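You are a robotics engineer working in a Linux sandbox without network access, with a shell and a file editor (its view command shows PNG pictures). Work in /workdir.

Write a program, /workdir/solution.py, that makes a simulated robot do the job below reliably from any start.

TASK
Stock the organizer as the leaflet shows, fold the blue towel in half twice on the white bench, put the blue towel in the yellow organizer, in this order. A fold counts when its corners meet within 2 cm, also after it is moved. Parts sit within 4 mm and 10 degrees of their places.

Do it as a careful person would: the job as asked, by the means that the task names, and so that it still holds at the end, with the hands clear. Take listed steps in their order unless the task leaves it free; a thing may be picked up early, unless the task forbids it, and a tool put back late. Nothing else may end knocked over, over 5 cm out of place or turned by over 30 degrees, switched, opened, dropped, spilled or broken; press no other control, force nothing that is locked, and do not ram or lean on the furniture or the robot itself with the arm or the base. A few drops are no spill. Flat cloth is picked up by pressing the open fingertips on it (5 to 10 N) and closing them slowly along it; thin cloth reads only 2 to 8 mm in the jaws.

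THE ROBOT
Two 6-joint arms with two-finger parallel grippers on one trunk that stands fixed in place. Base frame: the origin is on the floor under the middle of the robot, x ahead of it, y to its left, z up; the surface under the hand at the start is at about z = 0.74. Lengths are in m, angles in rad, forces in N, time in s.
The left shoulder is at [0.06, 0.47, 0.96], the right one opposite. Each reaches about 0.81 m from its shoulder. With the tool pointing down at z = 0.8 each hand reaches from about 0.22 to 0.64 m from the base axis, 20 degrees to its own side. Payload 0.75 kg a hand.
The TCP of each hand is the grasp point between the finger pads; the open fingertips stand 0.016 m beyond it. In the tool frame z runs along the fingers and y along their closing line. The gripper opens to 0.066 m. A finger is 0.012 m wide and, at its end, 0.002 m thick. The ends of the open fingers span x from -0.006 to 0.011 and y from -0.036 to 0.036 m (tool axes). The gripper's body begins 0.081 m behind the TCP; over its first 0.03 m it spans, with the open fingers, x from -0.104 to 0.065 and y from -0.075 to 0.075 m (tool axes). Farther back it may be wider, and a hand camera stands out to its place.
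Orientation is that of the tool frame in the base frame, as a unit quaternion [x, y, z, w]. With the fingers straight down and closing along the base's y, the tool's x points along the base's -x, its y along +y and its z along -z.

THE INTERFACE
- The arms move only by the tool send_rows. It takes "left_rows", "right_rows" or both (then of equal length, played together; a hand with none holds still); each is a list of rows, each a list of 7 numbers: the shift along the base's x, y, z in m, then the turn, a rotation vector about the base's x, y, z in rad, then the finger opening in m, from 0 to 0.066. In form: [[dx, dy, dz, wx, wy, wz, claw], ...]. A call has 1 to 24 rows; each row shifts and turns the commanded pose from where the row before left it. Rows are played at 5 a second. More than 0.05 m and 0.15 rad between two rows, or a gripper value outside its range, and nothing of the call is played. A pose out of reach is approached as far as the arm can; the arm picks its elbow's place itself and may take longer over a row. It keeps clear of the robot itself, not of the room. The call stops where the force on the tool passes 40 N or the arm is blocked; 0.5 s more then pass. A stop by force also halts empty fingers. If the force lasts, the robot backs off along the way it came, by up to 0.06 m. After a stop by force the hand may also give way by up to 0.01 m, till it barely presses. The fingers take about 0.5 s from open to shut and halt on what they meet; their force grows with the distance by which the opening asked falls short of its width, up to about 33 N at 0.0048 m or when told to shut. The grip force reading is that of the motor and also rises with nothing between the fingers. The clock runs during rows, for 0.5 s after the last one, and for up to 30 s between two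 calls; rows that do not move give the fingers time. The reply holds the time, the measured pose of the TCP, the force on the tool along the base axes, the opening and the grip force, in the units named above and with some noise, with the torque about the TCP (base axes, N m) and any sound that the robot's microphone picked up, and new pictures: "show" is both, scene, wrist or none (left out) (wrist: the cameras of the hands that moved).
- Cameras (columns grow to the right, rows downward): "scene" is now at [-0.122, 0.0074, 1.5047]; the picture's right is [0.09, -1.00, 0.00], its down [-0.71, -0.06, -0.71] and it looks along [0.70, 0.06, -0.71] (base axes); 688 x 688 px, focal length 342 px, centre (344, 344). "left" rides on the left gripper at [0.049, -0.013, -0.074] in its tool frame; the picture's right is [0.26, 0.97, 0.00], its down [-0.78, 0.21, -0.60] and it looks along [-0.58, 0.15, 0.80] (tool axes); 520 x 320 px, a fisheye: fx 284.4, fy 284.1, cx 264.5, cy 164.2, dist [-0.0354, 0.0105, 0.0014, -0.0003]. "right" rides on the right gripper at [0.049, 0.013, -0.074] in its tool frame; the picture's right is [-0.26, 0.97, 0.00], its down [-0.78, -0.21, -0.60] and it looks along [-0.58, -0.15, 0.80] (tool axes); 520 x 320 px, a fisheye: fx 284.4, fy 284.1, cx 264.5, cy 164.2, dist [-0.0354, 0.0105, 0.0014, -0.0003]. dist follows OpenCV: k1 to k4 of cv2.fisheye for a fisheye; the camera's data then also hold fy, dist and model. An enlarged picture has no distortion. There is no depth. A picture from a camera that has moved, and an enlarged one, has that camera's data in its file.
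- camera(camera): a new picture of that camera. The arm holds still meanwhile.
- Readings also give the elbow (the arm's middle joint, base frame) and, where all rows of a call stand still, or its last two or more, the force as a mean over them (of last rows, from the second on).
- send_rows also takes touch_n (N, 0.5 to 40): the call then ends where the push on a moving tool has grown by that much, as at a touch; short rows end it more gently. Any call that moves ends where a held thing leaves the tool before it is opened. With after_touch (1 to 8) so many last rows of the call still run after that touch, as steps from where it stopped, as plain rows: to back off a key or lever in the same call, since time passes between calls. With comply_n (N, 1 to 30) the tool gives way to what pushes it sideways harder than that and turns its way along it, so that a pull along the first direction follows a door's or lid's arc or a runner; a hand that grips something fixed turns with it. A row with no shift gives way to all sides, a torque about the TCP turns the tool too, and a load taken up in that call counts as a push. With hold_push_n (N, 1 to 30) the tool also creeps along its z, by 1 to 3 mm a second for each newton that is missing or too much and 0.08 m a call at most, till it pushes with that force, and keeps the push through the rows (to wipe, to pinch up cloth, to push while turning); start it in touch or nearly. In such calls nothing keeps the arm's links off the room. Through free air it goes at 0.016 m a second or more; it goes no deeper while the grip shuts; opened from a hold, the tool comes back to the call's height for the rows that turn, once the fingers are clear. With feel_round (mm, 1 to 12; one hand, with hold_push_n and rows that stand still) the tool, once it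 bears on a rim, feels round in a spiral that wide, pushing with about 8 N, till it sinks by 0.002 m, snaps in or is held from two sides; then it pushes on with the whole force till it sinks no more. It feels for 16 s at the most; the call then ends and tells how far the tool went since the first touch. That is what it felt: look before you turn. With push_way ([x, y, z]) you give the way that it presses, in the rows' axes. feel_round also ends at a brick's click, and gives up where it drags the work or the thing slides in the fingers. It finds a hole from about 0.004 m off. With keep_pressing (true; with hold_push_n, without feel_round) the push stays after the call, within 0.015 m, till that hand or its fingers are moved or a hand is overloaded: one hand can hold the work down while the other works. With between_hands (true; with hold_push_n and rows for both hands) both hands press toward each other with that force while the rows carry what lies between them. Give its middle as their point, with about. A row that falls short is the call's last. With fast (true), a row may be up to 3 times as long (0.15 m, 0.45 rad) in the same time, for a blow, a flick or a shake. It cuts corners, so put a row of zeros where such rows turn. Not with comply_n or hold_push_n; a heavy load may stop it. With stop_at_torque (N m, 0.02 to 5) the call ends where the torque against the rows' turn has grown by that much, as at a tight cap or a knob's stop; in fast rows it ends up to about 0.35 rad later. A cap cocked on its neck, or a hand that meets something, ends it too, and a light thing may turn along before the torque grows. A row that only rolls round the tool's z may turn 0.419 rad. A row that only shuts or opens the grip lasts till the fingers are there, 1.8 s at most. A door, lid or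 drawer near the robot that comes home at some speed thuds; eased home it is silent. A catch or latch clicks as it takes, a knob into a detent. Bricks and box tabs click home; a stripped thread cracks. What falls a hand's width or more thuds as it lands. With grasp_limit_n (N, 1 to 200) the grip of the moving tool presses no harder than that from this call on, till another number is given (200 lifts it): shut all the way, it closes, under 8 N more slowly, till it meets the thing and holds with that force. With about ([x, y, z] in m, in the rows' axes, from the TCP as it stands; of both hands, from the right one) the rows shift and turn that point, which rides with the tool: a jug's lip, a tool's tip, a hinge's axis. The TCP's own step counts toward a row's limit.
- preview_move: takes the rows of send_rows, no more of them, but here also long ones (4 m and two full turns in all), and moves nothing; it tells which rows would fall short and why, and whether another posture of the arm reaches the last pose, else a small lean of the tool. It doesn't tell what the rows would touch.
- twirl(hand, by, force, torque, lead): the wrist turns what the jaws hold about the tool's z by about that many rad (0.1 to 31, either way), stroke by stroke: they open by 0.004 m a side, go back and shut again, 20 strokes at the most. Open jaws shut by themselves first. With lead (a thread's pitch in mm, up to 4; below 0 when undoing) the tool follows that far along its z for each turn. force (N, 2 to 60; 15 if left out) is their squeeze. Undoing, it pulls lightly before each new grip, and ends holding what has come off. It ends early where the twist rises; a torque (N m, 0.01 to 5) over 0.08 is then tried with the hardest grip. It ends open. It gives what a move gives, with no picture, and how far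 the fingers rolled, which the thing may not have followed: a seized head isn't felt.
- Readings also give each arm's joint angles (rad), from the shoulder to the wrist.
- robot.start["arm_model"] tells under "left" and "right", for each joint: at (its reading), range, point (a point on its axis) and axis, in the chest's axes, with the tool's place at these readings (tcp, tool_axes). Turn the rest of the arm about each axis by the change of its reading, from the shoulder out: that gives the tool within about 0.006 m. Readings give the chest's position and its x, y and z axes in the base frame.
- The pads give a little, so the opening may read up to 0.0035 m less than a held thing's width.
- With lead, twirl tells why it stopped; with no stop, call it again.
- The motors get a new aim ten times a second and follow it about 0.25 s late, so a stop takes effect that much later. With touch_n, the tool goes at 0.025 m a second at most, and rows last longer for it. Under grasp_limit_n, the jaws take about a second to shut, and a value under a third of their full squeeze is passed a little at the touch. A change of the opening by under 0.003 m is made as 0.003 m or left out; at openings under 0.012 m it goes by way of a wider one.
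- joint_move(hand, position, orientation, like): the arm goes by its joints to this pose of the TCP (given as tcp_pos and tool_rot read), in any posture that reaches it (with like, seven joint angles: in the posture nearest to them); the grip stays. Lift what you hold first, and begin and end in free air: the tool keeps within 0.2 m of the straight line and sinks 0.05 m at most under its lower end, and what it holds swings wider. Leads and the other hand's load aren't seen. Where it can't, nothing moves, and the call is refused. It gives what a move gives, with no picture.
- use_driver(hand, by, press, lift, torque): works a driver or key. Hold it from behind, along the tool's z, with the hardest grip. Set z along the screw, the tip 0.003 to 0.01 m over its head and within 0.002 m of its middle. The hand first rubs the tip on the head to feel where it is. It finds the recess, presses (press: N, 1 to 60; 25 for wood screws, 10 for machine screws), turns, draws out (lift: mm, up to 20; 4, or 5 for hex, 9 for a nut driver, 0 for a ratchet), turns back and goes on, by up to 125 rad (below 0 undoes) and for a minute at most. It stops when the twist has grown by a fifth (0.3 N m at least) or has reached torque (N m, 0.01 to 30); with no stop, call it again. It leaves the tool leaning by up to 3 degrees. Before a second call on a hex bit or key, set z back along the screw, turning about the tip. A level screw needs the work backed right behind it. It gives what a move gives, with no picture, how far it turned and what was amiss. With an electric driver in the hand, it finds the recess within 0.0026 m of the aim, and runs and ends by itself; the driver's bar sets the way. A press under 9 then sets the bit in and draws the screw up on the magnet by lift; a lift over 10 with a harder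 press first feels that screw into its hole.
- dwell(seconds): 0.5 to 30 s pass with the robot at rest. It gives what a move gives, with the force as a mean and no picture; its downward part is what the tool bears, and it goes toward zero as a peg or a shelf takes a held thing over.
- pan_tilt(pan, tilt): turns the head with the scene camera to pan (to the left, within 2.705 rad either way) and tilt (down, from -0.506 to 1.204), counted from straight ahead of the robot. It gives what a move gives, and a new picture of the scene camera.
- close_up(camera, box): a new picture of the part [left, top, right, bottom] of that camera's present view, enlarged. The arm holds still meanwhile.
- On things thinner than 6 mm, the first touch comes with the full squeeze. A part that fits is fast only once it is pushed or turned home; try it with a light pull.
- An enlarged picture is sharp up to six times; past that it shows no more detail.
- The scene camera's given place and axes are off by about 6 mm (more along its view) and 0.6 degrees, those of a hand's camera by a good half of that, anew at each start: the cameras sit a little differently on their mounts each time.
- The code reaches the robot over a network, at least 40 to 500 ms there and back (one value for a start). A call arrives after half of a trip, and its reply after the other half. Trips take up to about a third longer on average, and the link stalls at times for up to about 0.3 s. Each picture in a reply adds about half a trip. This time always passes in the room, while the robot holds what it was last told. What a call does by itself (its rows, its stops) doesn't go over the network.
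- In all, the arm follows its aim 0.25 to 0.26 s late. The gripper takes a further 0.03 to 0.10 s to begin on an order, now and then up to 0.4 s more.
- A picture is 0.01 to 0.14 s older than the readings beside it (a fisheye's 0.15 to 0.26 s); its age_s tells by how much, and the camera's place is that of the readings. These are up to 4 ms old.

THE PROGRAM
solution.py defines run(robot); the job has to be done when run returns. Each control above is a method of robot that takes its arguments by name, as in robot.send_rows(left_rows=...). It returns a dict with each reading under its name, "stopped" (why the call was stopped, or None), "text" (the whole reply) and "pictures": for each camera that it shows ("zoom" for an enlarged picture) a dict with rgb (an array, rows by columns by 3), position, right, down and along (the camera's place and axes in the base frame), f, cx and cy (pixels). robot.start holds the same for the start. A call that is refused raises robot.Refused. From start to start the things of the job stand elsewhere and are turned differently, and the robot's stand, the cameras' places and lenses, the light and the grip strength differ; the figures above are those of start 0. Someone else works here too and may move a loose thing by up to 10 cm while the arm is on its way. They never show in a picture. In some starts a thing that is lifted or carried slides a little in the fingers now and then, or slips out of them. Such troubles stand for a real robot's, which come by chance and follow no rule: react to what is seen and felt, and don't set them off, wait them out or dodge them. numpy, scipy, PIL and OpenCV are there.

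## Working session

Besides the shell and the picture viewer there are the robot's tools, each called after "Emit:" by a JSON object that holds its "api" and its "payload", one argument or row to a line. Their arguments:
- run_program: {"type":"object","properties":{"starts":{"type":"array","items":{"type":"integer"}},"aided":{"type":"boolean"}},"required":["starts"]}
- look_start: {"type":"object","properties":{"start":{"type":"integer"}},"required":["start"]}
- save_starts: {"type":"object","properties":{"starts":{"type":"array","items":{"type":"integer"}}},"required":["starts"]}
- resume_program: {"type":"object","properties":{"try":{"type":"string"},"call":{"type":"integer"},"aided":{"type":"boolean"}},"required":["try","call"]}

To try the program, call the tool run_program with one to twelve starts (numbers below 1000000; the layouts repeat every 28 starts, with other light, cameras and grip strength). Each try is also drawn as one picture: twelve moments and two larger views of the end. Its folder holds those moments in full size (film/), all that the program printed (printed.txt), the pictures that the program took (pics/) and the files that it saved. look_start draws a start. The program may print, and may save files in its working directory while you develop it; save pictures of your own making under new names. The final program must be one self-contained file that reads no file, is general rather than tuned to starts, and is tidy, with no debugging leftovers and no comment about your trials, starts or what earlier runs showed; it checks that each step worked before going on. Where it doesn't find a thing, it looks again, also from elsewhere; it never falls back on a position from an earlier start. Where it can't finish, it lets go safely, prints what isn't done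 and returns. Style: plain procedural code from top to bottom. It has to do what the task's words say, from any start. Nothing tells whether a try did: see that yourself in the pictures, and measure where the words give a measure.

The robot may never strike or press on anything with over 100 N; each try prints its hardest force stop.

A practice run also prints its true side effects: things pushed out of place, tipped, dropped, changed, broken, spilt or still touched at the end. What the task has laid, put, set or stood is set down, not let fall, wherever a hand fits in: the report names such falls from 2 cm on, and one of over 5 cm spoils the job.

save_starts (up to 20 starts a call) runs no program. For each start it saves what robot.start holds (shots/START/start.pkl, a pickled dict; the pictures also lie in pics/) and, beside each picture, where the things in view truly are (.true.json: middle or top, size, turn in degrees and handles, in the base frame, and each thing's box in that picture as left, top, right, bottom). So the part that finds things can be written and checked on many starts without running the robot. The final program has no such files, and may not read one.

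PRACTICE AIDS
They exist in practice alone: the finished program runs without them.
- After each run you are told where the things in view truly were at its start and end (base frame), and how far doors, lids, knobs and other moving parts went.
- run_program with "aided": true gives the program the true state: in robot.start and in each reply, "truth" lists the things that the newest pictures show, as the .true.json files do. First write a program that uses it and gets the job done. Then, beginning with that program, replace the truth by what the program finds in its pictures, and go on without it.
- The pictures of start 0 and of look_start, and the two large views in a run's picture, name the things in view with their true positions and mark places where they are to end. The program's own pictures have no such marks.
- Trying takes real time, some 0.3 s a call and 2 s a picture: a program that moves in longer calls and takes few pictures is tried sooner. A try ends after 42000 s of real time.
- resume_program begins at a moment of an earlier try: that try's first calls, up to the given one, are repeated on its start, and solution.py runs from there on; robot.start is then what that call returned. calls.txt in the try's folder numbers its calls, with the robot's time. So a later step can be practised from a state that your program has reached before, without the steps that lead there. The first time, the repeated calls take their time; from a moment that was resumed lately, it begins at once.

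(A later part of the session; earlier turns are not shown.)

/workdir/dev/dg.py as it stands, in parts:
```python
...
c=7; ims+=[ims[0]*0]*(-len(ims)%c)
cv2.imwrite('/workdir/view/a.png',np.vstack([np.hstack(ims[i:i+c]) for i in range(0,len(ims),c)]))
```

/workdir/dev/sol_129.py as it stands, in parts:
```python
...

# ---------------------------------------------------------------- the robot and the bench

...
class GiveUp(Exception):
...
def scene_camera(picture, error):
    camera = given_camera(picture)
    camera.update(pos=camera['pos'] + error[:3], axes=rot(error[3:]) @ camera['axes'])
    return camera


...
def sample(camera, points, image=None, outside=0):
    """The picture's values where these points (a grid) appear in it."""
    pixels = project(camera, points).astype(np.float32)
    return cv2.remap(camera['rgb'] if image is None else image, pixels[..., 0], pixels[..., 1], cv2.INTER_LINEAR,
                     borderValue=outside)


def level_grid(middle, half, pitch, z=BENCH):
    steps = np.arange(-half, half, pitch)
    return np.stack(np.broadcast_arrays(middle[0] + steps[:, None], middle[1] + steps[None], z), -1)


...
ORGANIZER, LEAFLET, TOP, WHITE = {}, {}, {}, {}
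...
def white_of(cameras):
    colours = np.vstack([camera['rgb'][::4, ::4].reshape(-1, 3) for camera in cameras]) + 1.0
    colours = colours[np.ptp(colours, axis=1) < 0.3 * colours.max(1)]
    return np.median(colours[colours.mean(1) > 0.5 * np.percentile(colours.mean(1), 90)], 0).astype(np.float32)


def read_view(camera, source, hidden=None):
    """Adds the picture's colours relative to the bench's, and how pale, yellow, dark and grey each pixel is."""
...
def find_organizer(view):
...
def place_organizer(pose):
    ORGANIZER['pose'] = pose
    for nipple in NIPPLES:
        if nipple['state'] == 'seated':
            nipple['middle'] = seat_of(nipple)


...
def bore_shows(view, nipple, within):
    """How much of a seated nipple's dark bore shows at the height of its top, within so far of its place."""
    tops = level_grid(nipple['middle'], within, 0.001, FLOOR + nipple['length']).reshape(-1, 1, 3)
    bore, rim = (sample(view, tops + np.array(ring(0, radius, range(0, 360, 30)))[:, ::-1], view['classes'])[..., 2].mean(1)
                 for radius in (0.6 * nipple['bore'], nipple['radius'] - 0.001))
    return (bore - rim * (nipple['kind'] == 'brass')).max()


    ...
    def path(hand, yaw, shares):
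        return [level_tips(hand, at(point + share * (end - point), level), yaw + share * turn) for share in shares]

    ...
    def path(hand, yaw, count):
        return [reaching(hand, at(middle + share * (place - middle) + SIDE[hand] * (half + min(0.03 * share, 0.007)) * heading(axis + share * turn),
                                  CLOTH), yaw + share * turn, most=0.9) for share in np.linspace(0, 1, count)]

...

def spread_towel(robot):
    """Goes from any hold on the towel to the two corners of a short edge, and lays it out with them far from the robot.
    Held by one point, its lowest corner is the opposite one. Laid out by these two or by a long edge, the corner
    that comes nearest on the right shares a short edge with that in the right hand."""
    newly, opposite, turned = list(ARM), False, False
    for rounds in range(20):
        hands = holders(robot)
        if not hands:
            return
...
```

```bash
cd /workdir; ls runs/*/b[0-9][0-9][0-9].pkl | sed 's/_start.*//' | uniq -c; cat > dev/tidy_io.py <<'EOF'
import json,cv2,numpy as np,glob,os,sys
sys.path.insert(0,'/workdir')
def pics(run):
    fs=glob.glob(f'/workdir/runs/{run}/pics/*.png')
    return sorted((int(os.path.basename(f).split('_')[0]),os.path.basename(f).split('_')[1][:-4],f) for f in fs)
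def meta(f): return json.load(open(f[:-4]+'.json'))
def load(f):
    p=meta(f); p['rgb']=cv2.imread(f)[...,::-1].copy(); return p
EOF
cat > /tmp/t1.py <<'EOF'
import sys; sys.path.insert(0,'/workdir/dev')
from tidy_io import *
import sol_129 as S
np.set_printoptions(precision=2,suppress=True,linewidth=200)
for run in ['128_start1026']+['129_start%d'%s for s in range(2001,2029,3)]:
    P=pics(run); Z={n:f for n,k,f in P if k=='zoom'}
    cams=[S.scene_camera(load(Z[n]),np.zeros(6)) for n in sorted(Z)[:3]]
    S.WHITE['scene']=S.white_of(cams)
    # look_over_bench triples
    ref=[meta(Z[n]) for n in sorted(Z)[3:6]]
    blocks=[]
    for n in sorted(Z):
        if all(n+k in Z for k in range(4)) and all(abs(meta(Z[n+k])['cx']-ref[k]['cx'])<1 for k in range(3)) and meta(Z[n+3])['f']>1500: blocks.append(n)
    print(run,S.WHITE['scene'],len(blocks))
    for n in blocks[:2]+blocks[-1:]:
        v0=S.read_view(S.scene_camera(load(Z[n]),np.zeros(6)),'scene')
        b=S.read_view(S.scene_camera(load(Z[n+3]),np.zeros(6)),'scene')
        pose=S.find_organizer(v0); pb=S.find_organizer(b)
        if pose is None: print('  none'); continue
        for x in S.NIPPLES: x['state']='seated'
        S.place_organizer(pose)
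        print('  ',n+3,(pose*1000).round(),None if pb is None else ((pb-pose)*1000).round(),S.white_of([b]),np.array([S.bore_shows(b,x,0.008) for x in S.NIPPLES]))
EOF
python3 /tmp/t1.py
```

```text
      1 runs/115
     19 runs/116
128_start1026 [191. 191. 174.] 2
   360 [462.  -2. 209.] [-2. -2. 17.] [193. 193. 176.] [1.   1.   1.   0.98 0.99 1.   1.   1.   1.   1.   1.   1.  ]
   594 [469. -16. 206.] [-0. -0.  1.] [196. 196. 179.] [1.   1.   1.   0.99 0.99 1.   1.   1.   1.   1.   1.   1.  ]
   594 [469. -16. 206.] [-0. -0.  1.] [196. 196. 179.] [1.   1.   1.   0.99 0.99 1.   1.   1.   1.   1.   1.   1.  ]
129_start2001 [229. 222. 204.] 2
   523 [546.  54. 105.] [0. 0. 0.] [228. 220. 200.] [1.   1.   0.98 0.99 0.98 0.98 1.   1.   1.   1.   1.   1.  ]
   840 [554.  50. 105.] [0. 0. 0.] [229. 222. 202.] [1.   1.   0.99 0.96 0.99 1.   1.   1.   1.   1.   1.   1.  ]
   840 [554.  50. 105.] [0. 0. 0.] [229. 222. 202.] [1.   1.   0.99 0.96 0.99 1.   1.   1.   1.   1.   1.   1.  ]
129_start2004 [211. 204. 186.] 2
   390 [ 462.  -38. -157.] [0. 0. 0.] [212. 205. 187.] [1.   1.   1.   0.99 0.98 0.97 1.   1.   1.   1.   1.   1.  ]
   1339 [ 470.  -38. -157.] [0. 0. 0.] [214. 207. 189.] [1.   1.   1.   0.95 0.95 0.96 1.   1.   1.   1.   1.   1.  ]
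   1339 [ 470.  -38. -157.] [0. 0. 0.] [214. 207. 189.] [1.   1.   1.   0.95 0.95 0.96 1.   1.   1.   1.   1.   1.  ]
129_start2007 [249. 237. 216.] 1
   402 [454. -14. 262.] [ 13. -16. 102.] [252. 241. 220.] [0.   0.47 1.   0.96 0.53 0.24 0.12 0.74 0.98 0.92 0.7  0.94]
   402 [454. -14. 262.] [ 13. -16. 102.] [252. 241. 220.] [0.   0.47 1.   0.96 0.53 0.24 0.12 0.74 0.98 0.92 0.7  0.94]
129_start2010 [187. 177. 158.] 2
   465 [ 450.  -30. -105.] [0. 0. 0.] [184. 174. 155.] [1. 1. 1. 1. 1. 1. 1. 1. 1. 1. 1. 1.]
   1313 [ 458.  -26. -105.] [0. 0. 0.] [187. 177. 157.] [1.   1.   1.   1.   0.99 1.   1.   1.   1.   1.   1.   1.  ]
   1313 [ 458.  -26. -105.] [0. 0. 0.] [187. 177. 157.] [1.   1.   1.   1.   0.99 1.   1.   1.   1.   1.   1.   1.  ]
129_start2013 [220. 216. 204.] 116
   96 [ 532. -136. -171.] [-0.  0.  0.] [230. 227. 216.] [1.   0.   0.   0.2  0.25 0.   0.22 0.01 0.   0.   0.   0.  ]
   407 [ 534. -126. -105.] [ -2. -10. -64.] [231. 228. 217.] [1.   1.   1.   1.   1.   0.98 1.   1.   1.   1.   1.   1.  ]
   3246 [  622.   -82. -3089.] [ 0. -4.  0.] [204. 197. 186.] [0.48 0.   0.   0.41 0.44 0.53 0.29 0.31 0.24 0.24 0.01 0.08]
129_start2016 [180. 162. 138.] 2
   384 [462.  34. 157.] [4. 0. 0.] [184. 166. 140.] [1.   1.   1.   1.   0.99 1.   1.   1.   1.   1.   1.   1.  ]
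   702 [474.  20. 136.] [-0. -0.  0.] [183. 166. 140.] [1.   1.   1.   0.99 1.   1.   1.   1.   1.   1.   1.   1.  ]
   702 [474.  20. 136.] [-0. -0.  0.] [183. 166. 140.] [1.   1.   1.   0.99 1.   1.   1.   1.   1.   1.   1.   1.  ]
129_start2019 [231. 214. 180.] 3
   431 [ 454.   26. -106.] [-0. -0.  1.] [227. 209. 176.] [1.   1.   1.   1.   0.99 1.   1.   1.   1.   0.   0.   0.  ]
   600 [ 454.   26. -105.] [0. 0. 0.] [226. 209. 175.] [1.   1.   1.   0.97 0.95 1.   1.   1.   1.   1.   1.   1.  ]
   2147 [ 462.   26. -105.] [ 1. -0. -8.] [225. 207. 174.] [1.   1.   1.   0.96 0.99 1.   1.   1.   1.   1.   1.   1.  ]
129_start2022 [225. 221. 210.] 2
   480 [ 562.    6. 1676.] [   44.   -32. -4765.] [227. 223. 213.] [1. 1. 1. 1. 1. 1. 1. 1. 1. 1. 1. 1.]
   4743 [ 586.  -14. 1518.] [  36.  -32. 1571.] [227. 223. 212.] [1. 1. 1. 1. 1. 1. 1. 1. 1. 1. 1. 1.]
   4743 [ 586.  -14. 1518.] [  36.  -32. 1571.] [227. 223. 212.] [1. 1. 1. 1. 1. 1. 1. 1. 1. 1. 1. 1.]
129_start2025 [213. 201. 181.] 3
   475 [ 562.   -2. 1257.] [ 0. -4.  0.] [222. 211. 190.] [1. 1. 1. 1. 1. 1. 1. 1. 1. 1. 1. 0.]
   531 [ 562.   -2. 1257.] [ 0. -4.  0.] [223. 213. 191.] [1. 1. 1. 1. 1. 1. 1. 1. 1. 1. 1. 1.]
   1827 [ 578.  -18. 1257.] None [224. 214. 193.] [1. 1. 1. 1. 1. 1. 1. 1. 1. 1. 1. 1.]
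129_start2028 [215. 200. 170.] 2
   367 [ 466.  -74. -105.] [0. 0. 0.] [215. 200. 169.] [1. 1. 1. 1. 1. 1. 1. 1. 1. 1. 1. 1.]
   606 [ 474.  -74. -105.] [-2.  2. -5.] [215. 200. 169.] [1. 1. 1. 1. 1. 1. 1. 1. 1. 1. 1. 1.]
   606 [ 474.  -74. -105.] [-2.  2. -5.] [215. 200. 169.] [1. 1. 1. 1. 1. 1. 1. 1. 1. 1. 1. 1.]
```

```bash
cd /workdir; cat > /tmp/t2.py <<'EOF'
import sys; sys.path.insert(0,'/workdir/dev')
from tidy_io import *
import sol_129 as S
np.set_printoptions(precision=2,suppress=True,linewidth=200)
for run in ['128_start1026']+['129_start%d'%s for s in range(2001,2029,3)]:
    P=pics(run); Z={n:f for n,k,f in P if k=='zoom'}
    cams=[S.scene_camera(load(Z[n]),np.zeros(6)) for n in sorted(Z)[:3]]
    W=S.white_of(cams)
    ns=sorted(Z); ns=ns[:14]+ns[14::max(1,len(ns)//22)]
    print(run,W,' '.join('%d'%(100*S.white_of([load(Z[n])]).mean()/W.mean()) for n in ns))
EOF
python3 /tmp/t2.py 2>&1 | grep -v Warn
```

```text
128_start1026 [191. 191. 174.] 102 98 97 103 99 99 104 104 103 101 104 104 103 103 105 103 102 110 109 110 105 110 103 110 111 108 107 110 110 105 101 110 109 103 103 95 102 103 105 105 103 103 102
129_start2001 [229. 222. 204.] 102 99 96 101 98 96 101 100 100 98 101 100 100 101 99 98 105 106 103 99 104 98 103 100 104 99 103 96 103 100 92 98 101 100 99
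129_start2004 [211. 204. 186.] 101 99 98 102 97 99 102 102 102 100 102 102 102 101 102 106 106 106 107 106 107 107 107 106 107 107 107 107 106 107 106 109 105 103 100 103 103 102
129_start2007 [249. 237. 216.] 100 99 100 89 94 101 88 98 104 101 88 98 104 97 93 96 103 94 103 103 103 98 103 89 98 96 99 95 104
129_start2010 [187. 177. 158.] 102 99 95 102 99 98 104 104 104 98 104 104 104 105 102 101 103 109 109 109 104 104 108 104 109 109 108 106 108 108 103 100 102 104 104
129_start2013 [220. 216. 204.] 104 97 98 91 88 104 91 88 104 105 91 90 107 105 91 93 93 93 93 107 107 107 107 107 107 107 107 90 94 94 94 94 95 94 91 104 90
129_start2016 [180. 162. 138.] 101 101 90 102 97 64 104 105 93 102 104 105 93 104 103 103 102 105 104 105 104 105 106 104 105 104 105 101 105 105 100 103 104 104 104 92
129_start2019 [231. 214. 180.] 101 99 95 101 99 92 101 102 96 101 102 96 101 102 96 101 98 101 101 102 102 101 99 94 102 102 101 102 100 102 96 101 101 102 102 102 101
129_start2022 [225. 221. 210.] 102 99 96 99 97 95 100 101 100 100 101 100 100 101 100 100 102 100 101 105 98 102 101 100 98 102 101 98 99 98 101 102 102 101 101 102 101
129_start2025 [213. 201. 181.] 99 100 99 100 100 98 100 104 104 101 104 104 100 105 104 105 101 99 95 100 100 100 102 101 101 100 99 103 102 102 98 96 102 102 102
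129_start2028 [215. 200. 170.] 102 100 93 102 98 92 102 103 100 99 102 103 100 102 103 102 103 104 104 98 97 105 99 105 102 104 102 103 102 103 100
```

```bash
cd /workdir; python3 - <<'EOF'
import re
s=open('dev/sol_129.py').read()
i=s.index('# ---------------------------------------------------------------- ',s.index('def spread_towel') if 'def spread_towel' in s else 0)
print([ (m.group(0)[66:], s[:m.start()].count('\n')+1) for m in re.finditer(r'# -{64}.*',s)])
EOF
n=$(grep -n "^# -* folding" dev/sol_129.py | head -1 | cut -d: -f1); sed -n "${n},2712p" dev/sol_129.py
```

```text
[(' the robot and the bench', 14), (' geometry', 36), (" the arm's model", 99), (' cameras', 155), (' moving', 253), (" calibration on the bench's scratches", 317), (' the things on the bench', 480), (' reading pictures', 538), (' finding the bench, the organizer and the leaflet', 620), (' finding nipples', 733), (' keeping the gripper clear of things', 894), (' planning how to move a nipple', 1030), (' keeping track of the things', 1130), (' stocking the organizer', 1243), (' making room on the bench', 1450), (' seeing the towel', 1583), (' handling cloth', 1750), (' pulling the towel open', 2096), (' spreading the towel', 2187), (' folding the towel', 2484), (' putting the towel away', 2670), (' the job', 2759)]
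# ---------------------------------------------------------------- folding the towel

# By the number of layers: how far from its sides the towel is pinched, and how far the hands part again as it hangs.
INSET, TAUT = {1: 0.016, 2: 0.02}, {1: 0.01, 2: 0.003}
PATIENCE = 8000    # the time after which the folding is not begun anew


def lies_as(outline, length, breadth):
    """The corners of the towel, if it lies flat, so long ahead and so broad across. Else None."""
    corners, missing, crooked = fit_sides(outline)
    flat = crooked < 0.008 and missing.max() < 0.016
    return corners if flat and np.abs(side_lengths(corners) - [breadth, length, breadth, length] - 0.003).max() < 0.0135 else None


def folded_once(robot):
    """The corners of the towel, if it lies folded in half with its ends meeting at the near side. Else None."""
    corners = lies_as(look_at_towel(robot), LONG / 2, SHORT)
    return corners if corners is not None and all(norm(spread_at(robot, corners, k)) < 0.015 for k in (0, 3)) else None


def folded_twice(robot):
    """Whether the towel lies folded in four with its corners meeting at the near left. Halves that lie askew widen the near side."""
    corners = lies_as(look_at_towel(robot), SHORT / 2, LONG / 2 - 0.0025)
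    if corners is None:
        return False
    near, _, far, _ = side_lengths(corners)
    return norm(np.maximum(spread_at(robot, corners, 3), [near - far - 0.005, 0])) < 0.0175


def side_grip(hand, point, along, opening, lean=0):
    """A hand's pinch on this point near the towel's side. Or None."""
    for yaw in bearing(-SIDE[hand] * along) + SIDE[hand] * np.array([0, 0.15, 0.3]):
        pose = level_tips(hand, at(point, CLOTH + 0.001), yaw, lean, 0.95)
        if pose is not None:
            return {'pose': pose, 'yaw': yaw, 'lean': np.arcsin(pose[1][:2, 2] @ heading(yaw)), 'opening': opening, 'drift': (0, 0)}
    return None


def flat_half(outline):
    """The middles of the towel's long sides, if it is spread lengthwise and its near half lies flat. Else None."""
    corners = sorted(outline_corners(outline), key=lambda corner: corner['point'][0])
    for pair in ({'right': right, 'left': left} for right in corners for left in corners if left is not right):
        inward = frame_of(pair)[1]
        within = LONG / 2 + 0.02 - (outline - pair['right']['point']) @ inward
        if (abs(turn_for(pair)) > 0.5 or abs(edge_length(pair) - SHORT + 0.002) > 0.012 or within.min() > 0.1 - LONG / 2
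                or area_of(outline) < 0.78 * SHORT * LONG):
            continue
        half = outline[within > 0]
        found, missing, crooked = fit_sides(np.vstack([half, half + 2 * within[within > 0, None] * inward]))
        ends = [0, 3]
        if crooked < 0.0075 and missing[ends].max() < 0.02:
            for hand, point in zip(('right', 'left'), found[ends]):
                side = outline[np.argmin(norm(outline - point - LONG / 2 * inward))]
                pair[hand] = {'point': point + (LONG / 2 + 0.002) * unit(side - point)}
            return pair
    return None


def middle_grips(pair, layers):
    """Both hands' pinches on the line between two points of the towel's sides, leaning apart as much as they need. Or None."""
    (along, ahead), best = frame_of(pair), (0.014, None)
    nearer = {'left': 0.001, 'right': 0.001 if layers == 1 else -0.003}
    for leans in ([(0, 0)], [(0.25, 0.6), (0.25, 0.72), (0.35, 0.72)])[layers - 1]:
        grips = {hand: side_grip(hand, pair[hand]['point'] - SIDE[hand] * INSET[layers] * along - nearer[hand] * ahead, along, 0.05, lean)
                 for hand, lean in zip(('left', 'right'), leans)}
        gap = hands_gap(grips['left']['pose'], grips['right']['pose']) if all(grips.values()) else 0
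        if best[0] < min(gap - 0.002, 0.018):
            best = (gap, grips)
    return best[1]


def fold_across(robot, pair, layers):
    """Lifts the towel by the line between the middles of its sides and lays both halves down with their ends toward the robot.
    Tells whether it did."""
    along, grips = frame_of(pair)[0], middle_grips(pair, layers)
    for hand, camera in hover(robot, grips).items():
        beyond = edge_in(camera, pair[hand]['point'], bearing(SIDE[hand] * along), CLOTH + 0.002 * (hand == 'right' and layers == 2))
        shift, (position, axes) = np.clip(beyond or 0, -0.006, 0.012) * SIDE[hand] * along, grips[hand]['pose']
        pair[hand]['point'], grips[hand]['pose'] = pair[hand]['point'] + shift, (position + at(shift, 0), axes)
    if layers == 1:
        gather(robot, grips, 12)
        held = all(map(holds_cloth, ARM))
    else:
        held = all(gather_twofold(robot, hand, grips[hand]) for hand in ('left', 'right'))
    if not held:
        let_go(robot, [hand for hand in ARM if 'tip' in ARM[hand]], 0.05)
        return False
    return lay_by_crease(robot, pair, (LONG if layers == 1 else SHORT) / 2 - 0.005, layers)


def lay_by_crease(robot, pair, hang, layers):
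    """Lifts the towel, which the hands hold on the crease between two points, and lays it down with its ends toward the robot.
    Tells whether they held it to the end."""
    along, breadth = frame_of(pair)[0], edge_length(pair)
    width = breadth - 2 * INSET[layers] + TAUT[layers]
    beyond = hang + (0.03 if gap_in_front() else 0.14)
    ends = {hand: tips(hand)[:2] + SIDE[hand] * along * (width - span()) / 2 for hand in ARM}
    if not (lead_cloth(robot, {hand: [[*ends[hand], BENCH + z, bearing(-SIDE[hand] * along)] for z in (0.04, hang + 0.015)] for hand in ARM}, 0.025)
            and lay_over_edge(robot, hang, width, fold_corner()[1] + breadth / 2, beyond, 0.45 * (layers - 1))):
        spread_towel(robot)
        return False
    open_along(robot, np.array([1, 0]))
    leave_cloth(robot, list(ARM))
    TOWEL['loose'] = np.pi if layers == 1 else 3 * np.pi / 4
    return True


def open_along(robot, way):
    """Opens both hands while they go on a little way, which leaves the cloth lying."""
    send(robot, {hand: [(share * at(0.012 * way, 0.004), DOWN) for share in (0, 0.2, 0.6, 1, 1)] for hand in ARM},
         {hand: [0.012, 0.035, 0.05, 0.06] for hand in ARM})


def curling(hand, point, inward, side, bite, roll, lean=0):
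    """The grip on an edge: the finger on one side rests on the towel, the other comes up to it along the bench. Or None."""
    yaw, opening = wrap(bearing(inward) - side * np.pi / 2), bite + 0.014
    pose = level_tips(hand, at(point + (bite - opening / 2) * inward, CLOTH + 0.001), yaw, lean, 0.95)
    return pose and {'pose': rolled(pose, yaw, side * roll), 'yaw': yaw, 'lean': np.arcsin(pose[1][:2, 2] @ heading(yaw)), 'opening': opening,
                     'drift': opening / 2 * inward}


def side_middles(corners):
    return {'right': {'point': corners[:2].mean(0)}, 'left': {'point': corners[2:].mean(0)}}


def fold_again(robot, corners):
    """Turns the folded towel so that its open side faces left, and folds it across. Tells whether it did."""
    axis = bearing(corners[3] + corners[2] - corners[0] - corners[1])
    for _ in range(4):
        if abs(axis) < 0.3 and middle_grips(side_middles(corners), 2) is not None:
            return fold_across(robot, side_middles(corners), 2)
        if not wheel(robot, corners.mean(0), axis, 0.1, fold_corner() + [SHORT / 2 - 0.03, LONG / 4 - 0.005], -axis - 0.03):
            break
        corners, TOWEL['loose'] = lies_as(look_at_towel(robot), SHORT, LONG / 2), np.pi / 2
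        if corners is None:
            break
        axis = bearing(corners[1] + corners[2] - corners[0] - corners[3])
    return False


def open_towel(robot, outline):
    """Does one thing toward laying the towel flat: pulls it into the free, drags it by a corner, or spreads it from two corners or from one point."""
    (score, pair), share = best_pair(outline), area_of(outline) / (SHORT * LONG)
    if share > 0.6 and score < 0.5 and TOWEL['pulls'] < 3 and pull_clear(robot, outline):
        TOWEL['pulls'] += 1
        return
    TOWEL['tries'] += 1
    folded, hopeful = TOWEL['loose'] is not None, TOWEL['tries'] < 7
    enough = 0.2 if folded else max(0.28 * 0.75 ** len(TOWEL['drags']) * np.interp(share, [0.55, 0.8], [1, 0.4]), 0.1)
    drag = plan_drag(outline) if hopeful and score < enough and TOWEL['fresh'] and len(TOWEL['drags']) < 4 else None
    if drag is not None:
        return drag_towel(robot, drag)
    take, TOWEL['pulls'] = take_top_corner if folded else take_corner, 0
    if hopeful and score > enough:
        if take(robot, 'right', pair['right'], turn_for(pair)) and not take(robot, 'left', corner_again(robot, pair['left']), turn_for(pair)):
            return smooth_out(robot, ['right'])
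    else:
        TOWEL['tries'] = 0
        take_anywhere(robot, outline, take)
    spread_towel(robot)


def fold_towel(robot):
    """Opens the towel and folds it twice, till the folds come out right. Tells whether they did."""
    failed = 0
    while CLOCK['time'] < PATIENCE:
        outline = look_at_towel(robot)
        pair = flat_half(outline)
        if pair is None or middle_grips(pair, 1) is None or failed > 1:
            failed = 0
            open_towel(robot, outline)
            continue
        if not fold_across(robot, pair, 1):
            failed += 1
            if failed == 1:
                pull_clear(robot, look_at_towel(robot))
            continue
        corners = folded_once(robot)
        TOWEL['tries'] = TOWEL['tries'] + 2 if corners is None else 0
        if corners is not None and fold_again(robot, corners):
            good = folded_twice(robot)
            if good:
                return True
    return False


# ---------------------------------------------------------------- putting the towel away

TRAY, HALF_TRAY = np.array([0.055, 0]), np.array([0.106, 0.123])


def tray_entry():
    """The heading over the tray's nearest free wall, and how far that wall is from the tray's middle."""
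    walls = ((-np.pi / 2, HALF_TRAY[1]), (np.pi, HALF_TRAY[0]), (np.pi / 2, HALF_TRAY[1]))
    return min(((wrap(ORGANIZER['pose'][2] + way), half) for way, half in walls), key=lambda wall: abs(wall[0] + np.pi / 2))


def turn_to(robot, outline, front, goal, place):
    """Shoves the folded towel to a place, with the side that faces the heading front toward the heading goal.
    Returns its outline and that side's heading."""
    for _ in range(3):
        middle, _, _, angle = box_of(outline)
        front += wrap(4 * (angle - front)) / 4
        turn = wrap(goal - front)
        if abs(turn) < 0.22 and norm(place - middle) < 0.035:
            break
        if not any(shove(robot, middle, middle + share * (place - middle), turn) for share in (1, 0.7, 0.4, 0)):
            shove(robot, middle, place, 0)
            turn = 0
        outline, front = look_at_towel(robot), front + turn
    return outline, front + wrap(4 * (box_of(outline)[3] - front)) / 4


def crease_grip(point, front, bite=0.02, roll=0.2):
    return curling('right', point, -heading(front), 1, bite, roll)


def take_crease(robot, outline, front, bite, roll):
    """Takes the folded towel by the very edge of the crease that faces this heading. Tells whether it holds it."""
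    middle, way = box_of(outline)[0], heading(front)
    point = middle + ((outline - middle) @ way)[np.abs(cross(way, outline - middle)) < 0.01].max() * way
    grip = crease_grip(point, front, bite, roll)
    beyond = grip and edge_in(hover(robot, {'right': grip})['right'], point, front, CLOTH + 0.005)
    grip = None if beyond is None else crease_grip(point + beyond * way, front, bite, roll)
    return grip is not None and close_on_cloth(robot, {'right': grip}, 8, 0.006, GENTLY)


def draw_into_tray(robot, depth):
    """Draws the held towel, which is so deep, over the wall into the tray and lets go."""
```

```bash
cd /workdir; cat > dev/mont.py <<'EOF'
import sys; sys.path.insert(0,'/workdir/dev')
from tidy_io import *
import sol_129 as S
run,size,cols,a,b=sys.argv[1],*map(int,sys.argv[2:6])
mode=sys.argv[6] if len(sys.argv)>6 else 'all'
ims=[]
for n,k,f in pics(run):
    if k=='zoom' and a<=n<=b:
        m=meta(f)
        if mode=='stack' and m['f']<3000: continue
        p=load(f)
        if m['f']<1900 and mode!='raw':
            cam=S.scene_camera(p,np.zeros(6))
            im=S.sample(cam,S.level_grid((0.52,0.12),0.3,0.6/size/2)[:2*size,:2*size])[::-1,::-1]
        else: im=p['rgb']
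        im=cv2.resize(np.ascontiguousarray(im),(size,size),interpolation=cv2.INTER_AREA)[...,::-1].copy()
        cv2.putText(im,str(n),(2,11),0,0.38,(0,0,255),1); ims.append(im)
while len(ims)%cols: ims.append(0*ims[0])
print(len(ims))
cv2.imwrite('/workdir/view/a.png',np.vstack([np.hstack(ims[i:i+cols]) for i in range(0,len(ims),cols)]))
EOF
python3 dev/mont.py 129_start2022 96 16 480 2600
```

```text
224
```

View /workdir/view/a.png

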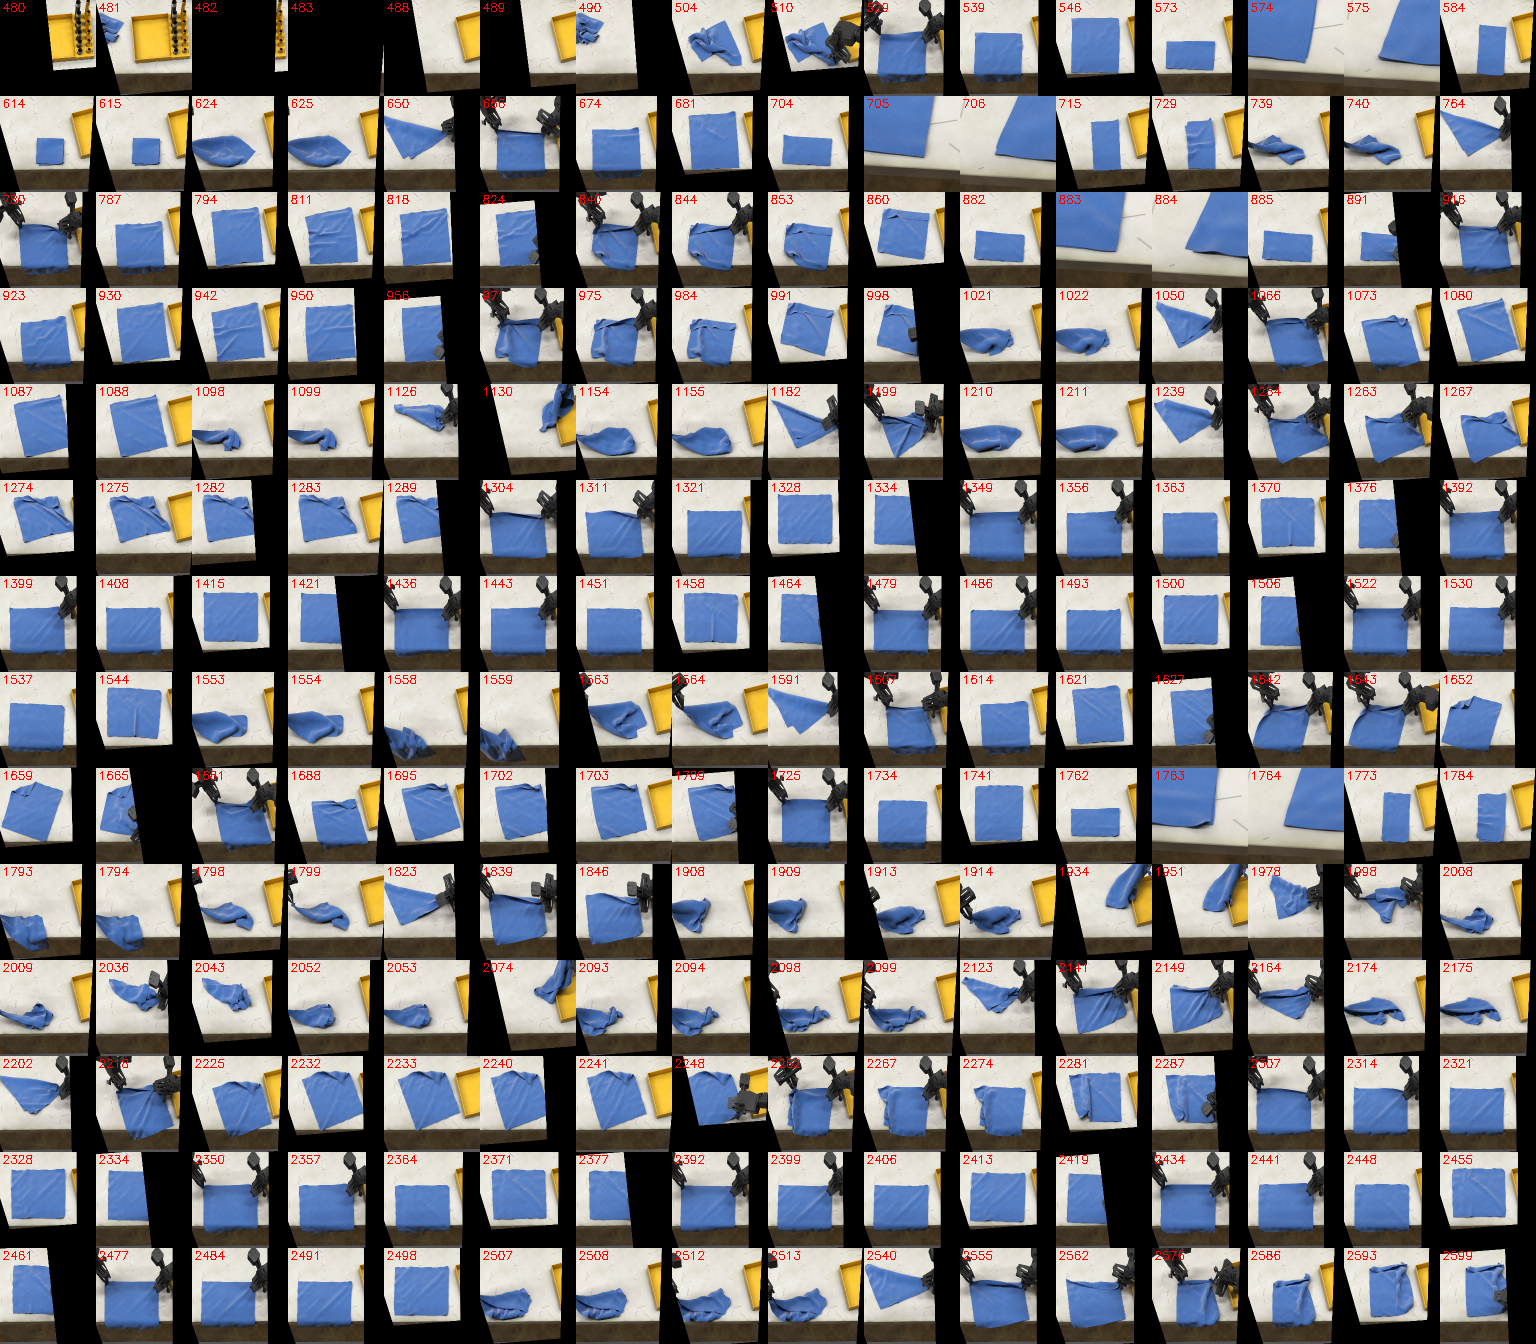

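```bash
cd /workdir; sed -n "2096,2483p" dev/sol_129.py; python3 dev/mont.py 129_start2022 96 16 2600 4750
```

```text
# ---------------------------------------------------------------- pulling the towel open

def room_at(points):
    """How far points are inside the free part of the bench."""
    return np.min([bench_margin(points), organizer_gap(points), leaflet_gap(points)], axis=0)


def worth_trying(outline):
    """The outline's corners other than the ends of a fold, those counting less where a grip has failed."""
    return [dict(corner, quality=corner['quality'] * 0.2 ** sum(norm(corner['point'] - point) < 0.03 for point in TOWEL['missed']))
            for corner in outline_corners(outline) if TOWEL['loose'] is None or corner['inward'] @ heading(TOWEL['loose']) < -0.4]


def within_reach(hand, points):
    return (0.2 < norm(points - SHOULDER[hand][:2])) & (norm(points - SHOULDER[hand][:2]) < 0.655)


def trail(body, way, lengths):
    """A flat thing is dragged by a point, its middle lying at body from there. Returns its turn and its travel."""
    arm = 1.2 * norm(body)
    before = wrap(bearing(-body) - way)
    after = 2 * np.arctan(np.tan(before / 2) * np.exp(-lengths / arm))
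    return after - before, lengths + arm * np.log(np.cos(before / 2) ** 2 / np.cos(after / 2) ** 2)


def possible_drags(hand, hull, centre, corner):
    """For each drag by this corner that the room allows: its end, the towel's turn and the towel's travel."""
    point, lengths, drags = corner['point'], np.arange(0.04, 0.5, 0.025), []
    least = min(room_at(hull).min() - 0.02, 0.0)
    for way in bearing(point - centre) + np.radians(np.arange(-90, 91, 10)):
        turns, travels = trail(centre - point, way, lengths)
        ends = point + lengths[:, None] * heading(way)
        hulls = ends[:, None] + (hull - point) @ np.swapaxes(rot_z(turns), 1, 2)[:, :2, :2]
        fine = (room_at(hulls).min(1) > least) & (room_at(ends) > 0.035) & within_reach(hand, ends) & (organizer_gap(ends) > 0.055)
        for k in range(np.argmin(np.r_[fine, False])):
            drags.append({'hand': hand, 'corner': corner, 'end': ends[k], 'turn': turns[k], 'travel': travels[k],
                          'way': way, 'hull': hulls[k], 'body': centre - point})
    return drags


def carried(drag, points):
    return drag['end'] + (points - drag['corner']['point']) @ rot_z(drag['turn'])[:2, :2].T


def plan_drag(outline):
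    """The drag that pulls out the most cloth or brings a corner to the right hand, also counting the next one. Or None."""
    hull = cv2.approxPolyDP(cv2.convexHull(outline.astype(np.float32)), 0.006, True)[:, 0].astype(float)
    centre, corners = centre_of(outline), worth_trying(outline)
    for corner in corners:
        out = unit(corner['point'] - centre)
        corner['short'] = max(np.hypot(SHORT, LONG) - np.ptp(hull @ out), 0)
        corner['fresh'] = 1 / (1 + 3 * sum(weight * max(out @ way, 0) ** 4 for way, weight in TOWEL['drags']))

    def gain(drag):
        corner, right = drag['corner'], SHOULDER['right'][:2]
        spread = min(drag['travel'], 1.6 * corner['short'] + 0.02, 0.28)
        handed = ramp(norm(drag['end'] - right), 0.68, 0.6) - ramp(norm(corner['point'] - right), 0.68, 0.6)
        return corner['quality'] * corner['fresh'] * (spread + 0.25 * max(handed, 0)) * (1 - 0.25 * abs(drag['turn']))

    best = (0, None)
    for corner in corners:
        hand = next((hand for hand in ARM if can_take(hand, corner, 0)), None)
        drags = sorted(possible_drags(hand, hull, centre, corner) if hand else [], key=lambda drag: -gain(drag))
        for drag in drags[:6] + drags[6::12]:
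            later = [0]
            for other in corners:
                moved = dict(other, point=carried(drag, other['point']))
                if other is not corner and other['quality'] > 0.25 and within_reach('left', moved['point']) and room_at(moved['point']) > 0.01:
                    later += map(gain, possible_drags('left', drag['hull'], carried(drag, centre), moved))
            score = gain(drag) + 0.3 * max(later) + 0.1 * min(room_at(drag['hull']).min(), 0)
            if score > best[0]:
                best = (score, drag)
    return best[1]


def drag_towel(robot, drag):
    """Drags the towel low over the bench by a corner, which pulls out what is tucked under."""
    hand, corner = drag['hand'], drag['corner']
    if not take_corner(robot, hand, corner, drag['turn']):
        return
    start, way = tips(hand)[:2], []
    length = norm(drag['end'] - start)
    for gone in np.linspace(0, length, 8)[1:]:
        way.append([*(start + gone * unit(drag['end'] - start)), CLOTH + min(0.014, 0.004 + 0.2 * (length - gone)),
                    ARM[hand]['yaw'] + trail(drag['body'], drag['way'], gone)[0]])
    lead_cloth(robot, {hand: way})
    smooth_out(robot, [hand])
    TOWEL.update(middle=carried(drag, corner['point'] + drag['body']), missed=[],
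                 drags=[(rot_z(drag['turn'])[:2, :2] @ way, 0.6 * weight) for way, weight in TOWEL['drags'] + [(-unit(drag['body']), 1.6)]])


# ---------------------------------------------------------------- spreading the towel

def turn_for(pair):
    return wrap(np.pi / 2 - bearing(pair['left']['point'] - pair['right']['point']))


def best_pair(outline):
    """The two corners, one for each hand, that most likely are the ends of one edge. Returns that likelihood too."""
    corners, best = worth_trying(outline), (0, None)
    for pair in ({'right': right, 'left': left} for right in corners for left in corners if left is not right):
        edge, turn = bearing(pair['left']['point'] - pair['right']['point']), turn_for(pair)
        angles = np.array([wrap(edge - bearing(pair['right']['inward'])), wrap(bearing(pair['left']['inward']) - edge - np.pi)])
        square = np.exp(-np.sum(((angles * np.sign(angles.sum()) - np.pi / 4) / 0.55) ** 2))
        score = (np.sqrt(pair['left']['quality'] * pair['right']['quality']) * (0.25 + 0.75 * square) * (1 - 0.1 * abs(turn))
                 * np.interp(edge_length(pair), [0.18, 0.27, 0.305, 0.32, 0.34, 0.36], [0, 1, 1, 0.8, 0.8, 0])
                 * np.prod([ramp(norm(pair[hand]['point'] - SHOULDER[hand][:2]), 0.95, 0.58) for hand in ARM]))
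        if score > best[0] and abs(turn) < 1.9 and all(can_take(hand, pair[hand], turn) for hand in ARM):
            best = (score, pair)
    return best


def corner_again(robot, corner):
    """The corner as it lies now that the towel may have been shifted."""
    outline = towel_outline(scene_zoom(robot, at(corner['point'], CLOTH), 0.25))
    alike = [other for other in (outline_corners(outline) if outline is not None else [])
             if other['inward'] @ corner['inward'] > 0.7 and norm(other['point'] - corner['point']) < 0.07]
    return min(alike, key=lambda other: norm(other['point'] - corner['point']), default=corner)


def take_anywhere(robot, outline, take):
    """Takes the towel with one hand, by its best corner if one can be reached."""
    corners = sorted(worth_trying(outline), key=lambda corner: -corner['quality'])
    for hand in ARM:
        for corner in corners:
            if corner['quality'] > 0.1 and can_take(hand, corner, 0):
                return take(robot, hand, corner, 0)
    inside = outline[::10] + 0.03 * unit(centre_of(outline) - outline[::10])
    for hand in ARM:
        for point in inside[np.argsort(-room_at(inside))]:
            yaw = bearing(point - SHOULDER[hand][:2])
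            pose = level_tips(hand, at(point, CLOTH + 0.003), yaw)
            if (pose is not None and (room_at(point) > 0.02 or beyond_tray(point) < -0.04)
                    and all(norm(point - missed) > 0.03 for missed in TOWEL['missed'])):
                grips = {hand: {'pose': pose, 'yaw': yaw, 'opening': OPEN, 'drift': (0, 0)}}
                hover(robot, grips)
                TOWEL['missed'].append(point)
                return close_on_cloth(robot, grips, step=0.013)
    if not TOWEL['missed']:
        raise GiveUp('the towel lies out of reach')
    TOWEL['missed'].clear()


def other_hand(hand):
    return 'left' if hand == 'right' else 'right'


def take_second(robot, hand, corners):
    """Takes the first of these corners that it can, while the other hand holds on. Tells whether it did."""
    held = {'point': tips(other_hand(hand))[:2]}
    for corner in corners:
        turn = turn_for({hand: corner, other_hand(hand): held})
        if norm(corner['point'] - held['point']) > 0.14 and can_take(hand, corner, turn):
            return take_corner(robot, hand, corner, turn)
    return False


def fold_corner():
    """Where the towel's near right corner is to lie for folding."""
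    x = max(TOP['edges'][0] + 0.04, 0.3)
    return np.array([x, max(organizer_corners()[:, 1].max() + 0.04, np.interp(x, [0.3, 0.4], [0.01, -0.04]))])


def hang_out(robot, hand, place, way):
    """Lifts the towel by one hand till it hangs free over a place, which leaves a true corner lowest,
    and lays that end out by going down along a way. Tells whether the hand still holds it."""
    (x, y), start, yaw = place, tips(hand), ARM[hand]['yaw']
    end = -0.5 * SIDE[hand] + np.clip(yaw + 0.5 * SIDE[hand], -1.2, 1.2)
    ARM[hand].update(lean=0, pitch=0)
    stand_aside(robot)
    lead_cloth(robot, {hand: [[*start[:2], max(start[2], BENCH + 0.12), yaw], [x, max(start[1], y - 0.1), BENCH + 0.35, end],
                              [x, y, BENCH + 0.46, end]]}, 0.04)
    note(robot.dwell(seconds=1))
    TOWEL['middle'] = place + [0.04, 0] + 0.1 * way
    stations = ((0.045, 0.39), (0.18, 0.24), (0.34, 0.08) if hand == 'left' else (0.32, 0.13))
    return lead_cloth(robot, {hand: [[*(place + out * way), BENCH + z, end] for out, z in stations]})


def take_lowest(robot, hand):
    """Takes the corner that hangs lowest from the other hand. Tells whether it did."""
    (x, y), shift = fold_corner(), np.zeros(2)
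    place, way = ([x + 0.06, y + 0.04], heading(np.pi / 2)) if hand == 'right' else ([x + 0.02, min(y + 0.15, 0.37 - 0.7 * x)], heading(-0.75))
    for _ in range(3):
        if not hang_out(robot, other_hand(hand), place + shift, way):
            break
        outline, held = look_at_towel(robot), tips(other_hand(hand))[:2]
        end = outline[np.argmin(outline @ way)]
        if (held - end) @ way < 0.13:
            break
        corners = [corner for corner in outline_corners(outline) if (corner['point'] - end) @ way < 0.04]
        if take_second(robot, hand, sorted(corners, key=lambda corner: corner['point'] @ way - 0.04 * corner['quality'])):
            return True
        if norm(end - place - shift) > 0.22:
            break
        shift = np.clip(shift + place - end, [-0.05, -0.09], 0.04)
    return False


def span():
    return norm(tips('left') - tips('right'))


def lead_edge(robot, stations, width, y, step=0.03, twists=None):
    """Carries the edge held by both hands through stations (x, z over the bench), square to the robot, so wide and about y.
    On the way, a hand named in twists turns by so much more and comes to lean so much."""
    edge = tips('left') - tips('right')
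    start = np.r_[(tips('left') + tips('right')) / 2, norm(edge[:2]), wrap(bearing(edge) - np.pi / 2)]
    goals = np.array([[x, y, BENCH + z, width, 0] for x, z in stations])
    states, ways = np.vstack([np.linspace(start, goals[0], 7), goals[1:]]), {}
    gone = np.cumsum(norm(np.diff(states[:, :3], axis=0)) + 1e-6)
    for hand, arm in ARM.items():
        twist, lean = (twists or {}).get(hand, (0, arm['lean']))
        ways[hand] = [[*(state[:2] + SIDE[hand] * state[3] / 2 * heading(state[4] + np.pi / 2)), state[2],
                       arm['yaw'] + state[4] - start[4] + share * twist, arm['lean'] + share * (lean - arm['lean'])]
                      for state, share in zip(states[1:], gone / gone[-1])]
    return lead_cloth(robot, ways, step)


def hanging_twists(hands):
    """For those of the hands that hold a corner by its tip: the twist and lean that set it as it would hang by itself.
    So the edge between the hands doesn't flop over."""
    edge, twists = bearing(tips('left') - tips('right')), {}
    for hand in hands:
        inward = SIDE[hand] * np.cos(ARM[hand]['yaw'] - edge) < 0
        if ARM[hand]['inner'] and (inward or hand == 'left'):
            twists[hand] = wrap(2 * (edge - ARM[hand]['yaw'])) / 2, 0.6 if inward else -0.6
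    return twists


def hang_taut(robot, widest, twists):
    """Lifts the towel by both hands and parts them till it holds them back. Tells whether they still hold it."""
    def part(step):
        before = span()
        lead_cloth(robot, {'left': [[*(tips('left') + [0, step, 0]), ARM['left']['yaw']]]}, 0.008)
        return span() - before

    (near, right), width, gains = fold_corner(), np.clip(span() - 0.01, 0.2, 0.29), [0.015]
    level = max(BENCH + 0.08, *(tips(hand)[2] for hand in ARM))
    if (lead_cloth(robot, {hand: [[*tips(hand)[:2], level, ARM[hand]['yaw']]] for hand in ARM})
            and lead_edge(robot, [(near, 0.33)], width, right + 0.012 + width / 2, 0.04, twists)):
        while span() < widest and np.mean(gains[-2:]) > 0.0122:
            gains.append(part(0.015))
        part(-0.006)
    return all(map(holds_cloth, ARM))


def near_edge(y):
    return (TOP['edges'][0] - TOP['inward'][0, 1] * y) / TOP['inward'][0, 0]


def gap_in_front():
    """Whether cloth can hang down between the robot and the bench."""
    return near_edge(0.15) > 0.228


def lay_over_edge(robot, hang, width, y, beyond, pitch=0, twists=None):
    """Lowers the end of what hangs so long from the hands in front of the bench, if there is a gap, and draws it onto the bench
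    till the hands are so far beyond its edge. So it comes to lie smooth, with nothing tucked under. With the left fingers
    pitched back, the layers between them bend less and stay even. Tells whether both hands still hold it."""
    edge = max(near_edge(y), 0.25)
    x, rest = (max(edge - 0.055, 0.215), hang - 0.06) if gap_in_front() else (0.24, hang + 0.01)
    end = min(edge + beyond, 0.045 + np.sqrt(0.73 ** 2 - (y - width / 2 + 0.47) ** 2))
    lead_edge(robot, [(x + 0.04, max(hang + 0.005, rest)), (x - 0.005, max(hang + 0.005, rest))], width, y)
    if pitch:
        lead_cloth(robot, {'left': [[*tips('left'), ARM['left']['yaw'], ARM['left']['lean'], pitch]]})
    note(robot.dwell(seconds=0.6))
    lead_edge(robot, [(x, rest)], width, y, 0.02)
    TOWEL['middle'], run_out = np.array([end - hang / 2, y]), rest if gap_in_front() else max(rest, end - edge - 0.04)
    return lead_edge(robot, [(edge + 0.25 * rest, 0.82 * rest), (min(edge + 0.68 * run_out, end - 0.06), 0.45 * rest + 0.01),
                             (min(edge + run_out, end - 0.04), 0.035), (end - 0.025, 0.016), (end, 0.01)], width, y, 0.025, twists)


def lay_corners(robot, hands):
    """Lets go of the far corners of the towel."""
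    for hand in hands:
        ARM[hand]['inner'] = abs(ARM[hand]['inner']) * np.sign(heading(ARM[hand]['yaw'] + np.pi / 2) @ [-1, -SIDE[hand]])
    smooth_out(robot, hands)


def holders(robot):
    """The hands that hold the towel. One that has lost it opens and rises."""
    for hand in ARM:
        if 'tip' in ARM[hand] and not holds_cloth(hand):
            let_go(robot, [hand])
    return list(filter(holds_cloth, ARM))


def set_towel_down(robot):
    """Sets the towel down well within the bench, if a hand holds it."""
    hands = holders(robot)
    if hands:
        lead_cloth(robot, {hand: [[*(fold_corner() + [0.16, 0.2 + 0.14 * SIDE[hand]]), BENCH + 0.02, ARM[hand]['yaw'], 0]] for hand in hands})
        smooth_out(robot, hands)


def lies_well(outline):
    """Whether the towel, laid out by an edge, is best let go: it lies lengthwise, or shows a whole edge to be taken by."""
    corners = sorted((corner for corner in outline_corners(outline) if corner['point'][0] < outline[:, 0].max() - 0.14 and corner['quality'] > 0.5),
                     key=lambda corner: -corner['quality'])
    edge = corners[0]['point'] - corners[1]['point'] if corners[1:] else np.zeros(2)
    breadth, length = laid_size(outline)
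    if 0.275 < norm(edge) < 0.345 and (norm(edge) < 0.31 or abs(edge[0]) > 0.18 * norm(edge)):
        return True
    return min(breadth, length) > 0.228 and (length < 0.255 if breadth > 0.318 else min(breadth, length) > 0.28)


def laid_size(outline):
    """How broad the towel lies near its free end, and how long between the hands."""
    across = outline[np.abs(outline[:, 0] - outline[:, 0].min() - 0.09) < 0.002, 1]
    along = outline[np.abs(outline[:, 1] - (tips('left') + tips('right'))[1] / 2) < 0.03, 0]
    return [np.ptp(points) if len(points) else 0 for points in (across, along)]


def lay_by_edge(robot, newly):
    """Lays the towel out by the edge between the hands, of which those named have newly taken hold. Tells whether they still hold it."""
    twists = hanging_twists(newly)
    return hang_taut(robot, 0.312, twists) and lay_over_edge(robot, LONG - 0.01, span(), fold_corner()[1] + 0.012 + span() / 2, LONG + 0.012,
                                                             twists={hand: (0.7 * SIDE[hand], 0) for hand in twists})


def lay_by_diagonal(robot):
    """Lays the towel out as a triangle, if the hands hold opposite corners. Where the right hand doesn't reach far enough
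    to bring its tip onto the bench, the left one goes on alone. Tells whether it did."""
    if not (hang_taut(robot, 0.38, {}) and span() > 0.328 and lay_over_edge(robot, 0.25, span(), fold_corner()[1] + 0.012 + span() / 2, 0.29)):
        return False
    right = tips('right')
    turn = max(4 * (right[0] - near_edge(0.2) - 0.29), -0.25)
    return turn > -0.1 or lead_cloth(robot, {'left': [[*(right + rot_z(turn) @ (tips('left') - right)), ARM['left']['yaw'] + turn]]})


def take_next_corner(robot):
    """Changes the left hand over to the corner that comes next round from the right hand. Tells whether it did."""
    def angle(corner):
        return wrap(bearing(corner['point'] - tips('right')[:2]) - np.pi / 2)

    lay_corners(robot, ['left'])
    corners = [corner for corner in outline_corners(look_at_towel(robot))
               if norm(corner['point'] - tips('right')[:2]) > 0.17 and corner['quality'] > 0.12 and angle(corner) > 0.35]
    corners.sort(key=lambda corner: -angle(corner) - 0.15 * corner['quality'])
    return take_second(robot, 'left', [corner for corner in corners if angle(corner) > angle(corners[0]) - 0.3])


def spread_towel(robot):
    """Goes from any hold on the towel to the two corners of a short edge, and lays it out with them far from the robot.
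    Held by one point, its lowest corner is the opposite one. Laid out by these two or by a long edge, the corner
    that comes nearest on the right shares a short edge with that in the right hand."""
    newly, opposite, turned = list(ARM), False, False
    for rounds in range(20):
        hands = holders(robot)
        if not hands:
            return
        TOWEL.update(loose=None, missed=[], drags=[], fresh=False)
        if len(hands) == 1:
            newly, opposite, turned = [other_hand(hands[0])], True, False
            if rounds > 11 or not take_lowest(robot, newly[0]):
                break
        elif opposite:
            if lay_by_diagonal(robot):
                take_next_corner(robot)
            elif len(holders(robot)) == 2:
                let_go(robot, [other_hand(newly[0])], 0.05)
            newly, opposite = ['left'], False
        elif lay_by_edge(robot, newly):
            outline = look_at_towel(robot)
            spread = min(laid_size(outline)) > 0.228
            if lies_well(outline) or spread and turned:
                return lay_corners(robot, list(ARM))
            if spread:
                if not take_next_corner(robot):
                    return lay_corners(robot, ['right'])
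                newly, turned = ['left'], True
            elif len(newly) == 2 and span() > 0.3:
                opposite = True
            else:
                lay_corners(robot, ['right'])
    set_towel_down(robot)


def pull_clear(robot, outline):
    """Draws a towel that hangs over the bench's near edge or lies close to the organizer into the free. Tells whether it did."""
    middle, gap = centre_of(outline), organizer_gap(outline).min()
    aside, hanging = 0.06 - max(gap, 0.01) if gap < 0.035 else 0, np.sum(outline[:, 0] < TOP['edges'][0] + 0.012) > 12
    on_bench = outline[np.abs(outline[:, 1] - middle[1]) < 0.05, 0].max() - near_edge(middle[1])
    ahead = min(room_at(outline[outline[:, 0] > middle[0]] + [0.09, aside]).min() + 0.08, 0.09, LONG + 0.022 - on_bench)
    way = np.array([ahead * (ahead > 0.02 and hanging), aside])
    return way.any() and any(shove(robot, place, place + way, 0) for place in (middle + 0.08 * unit(way), middle))


224
```

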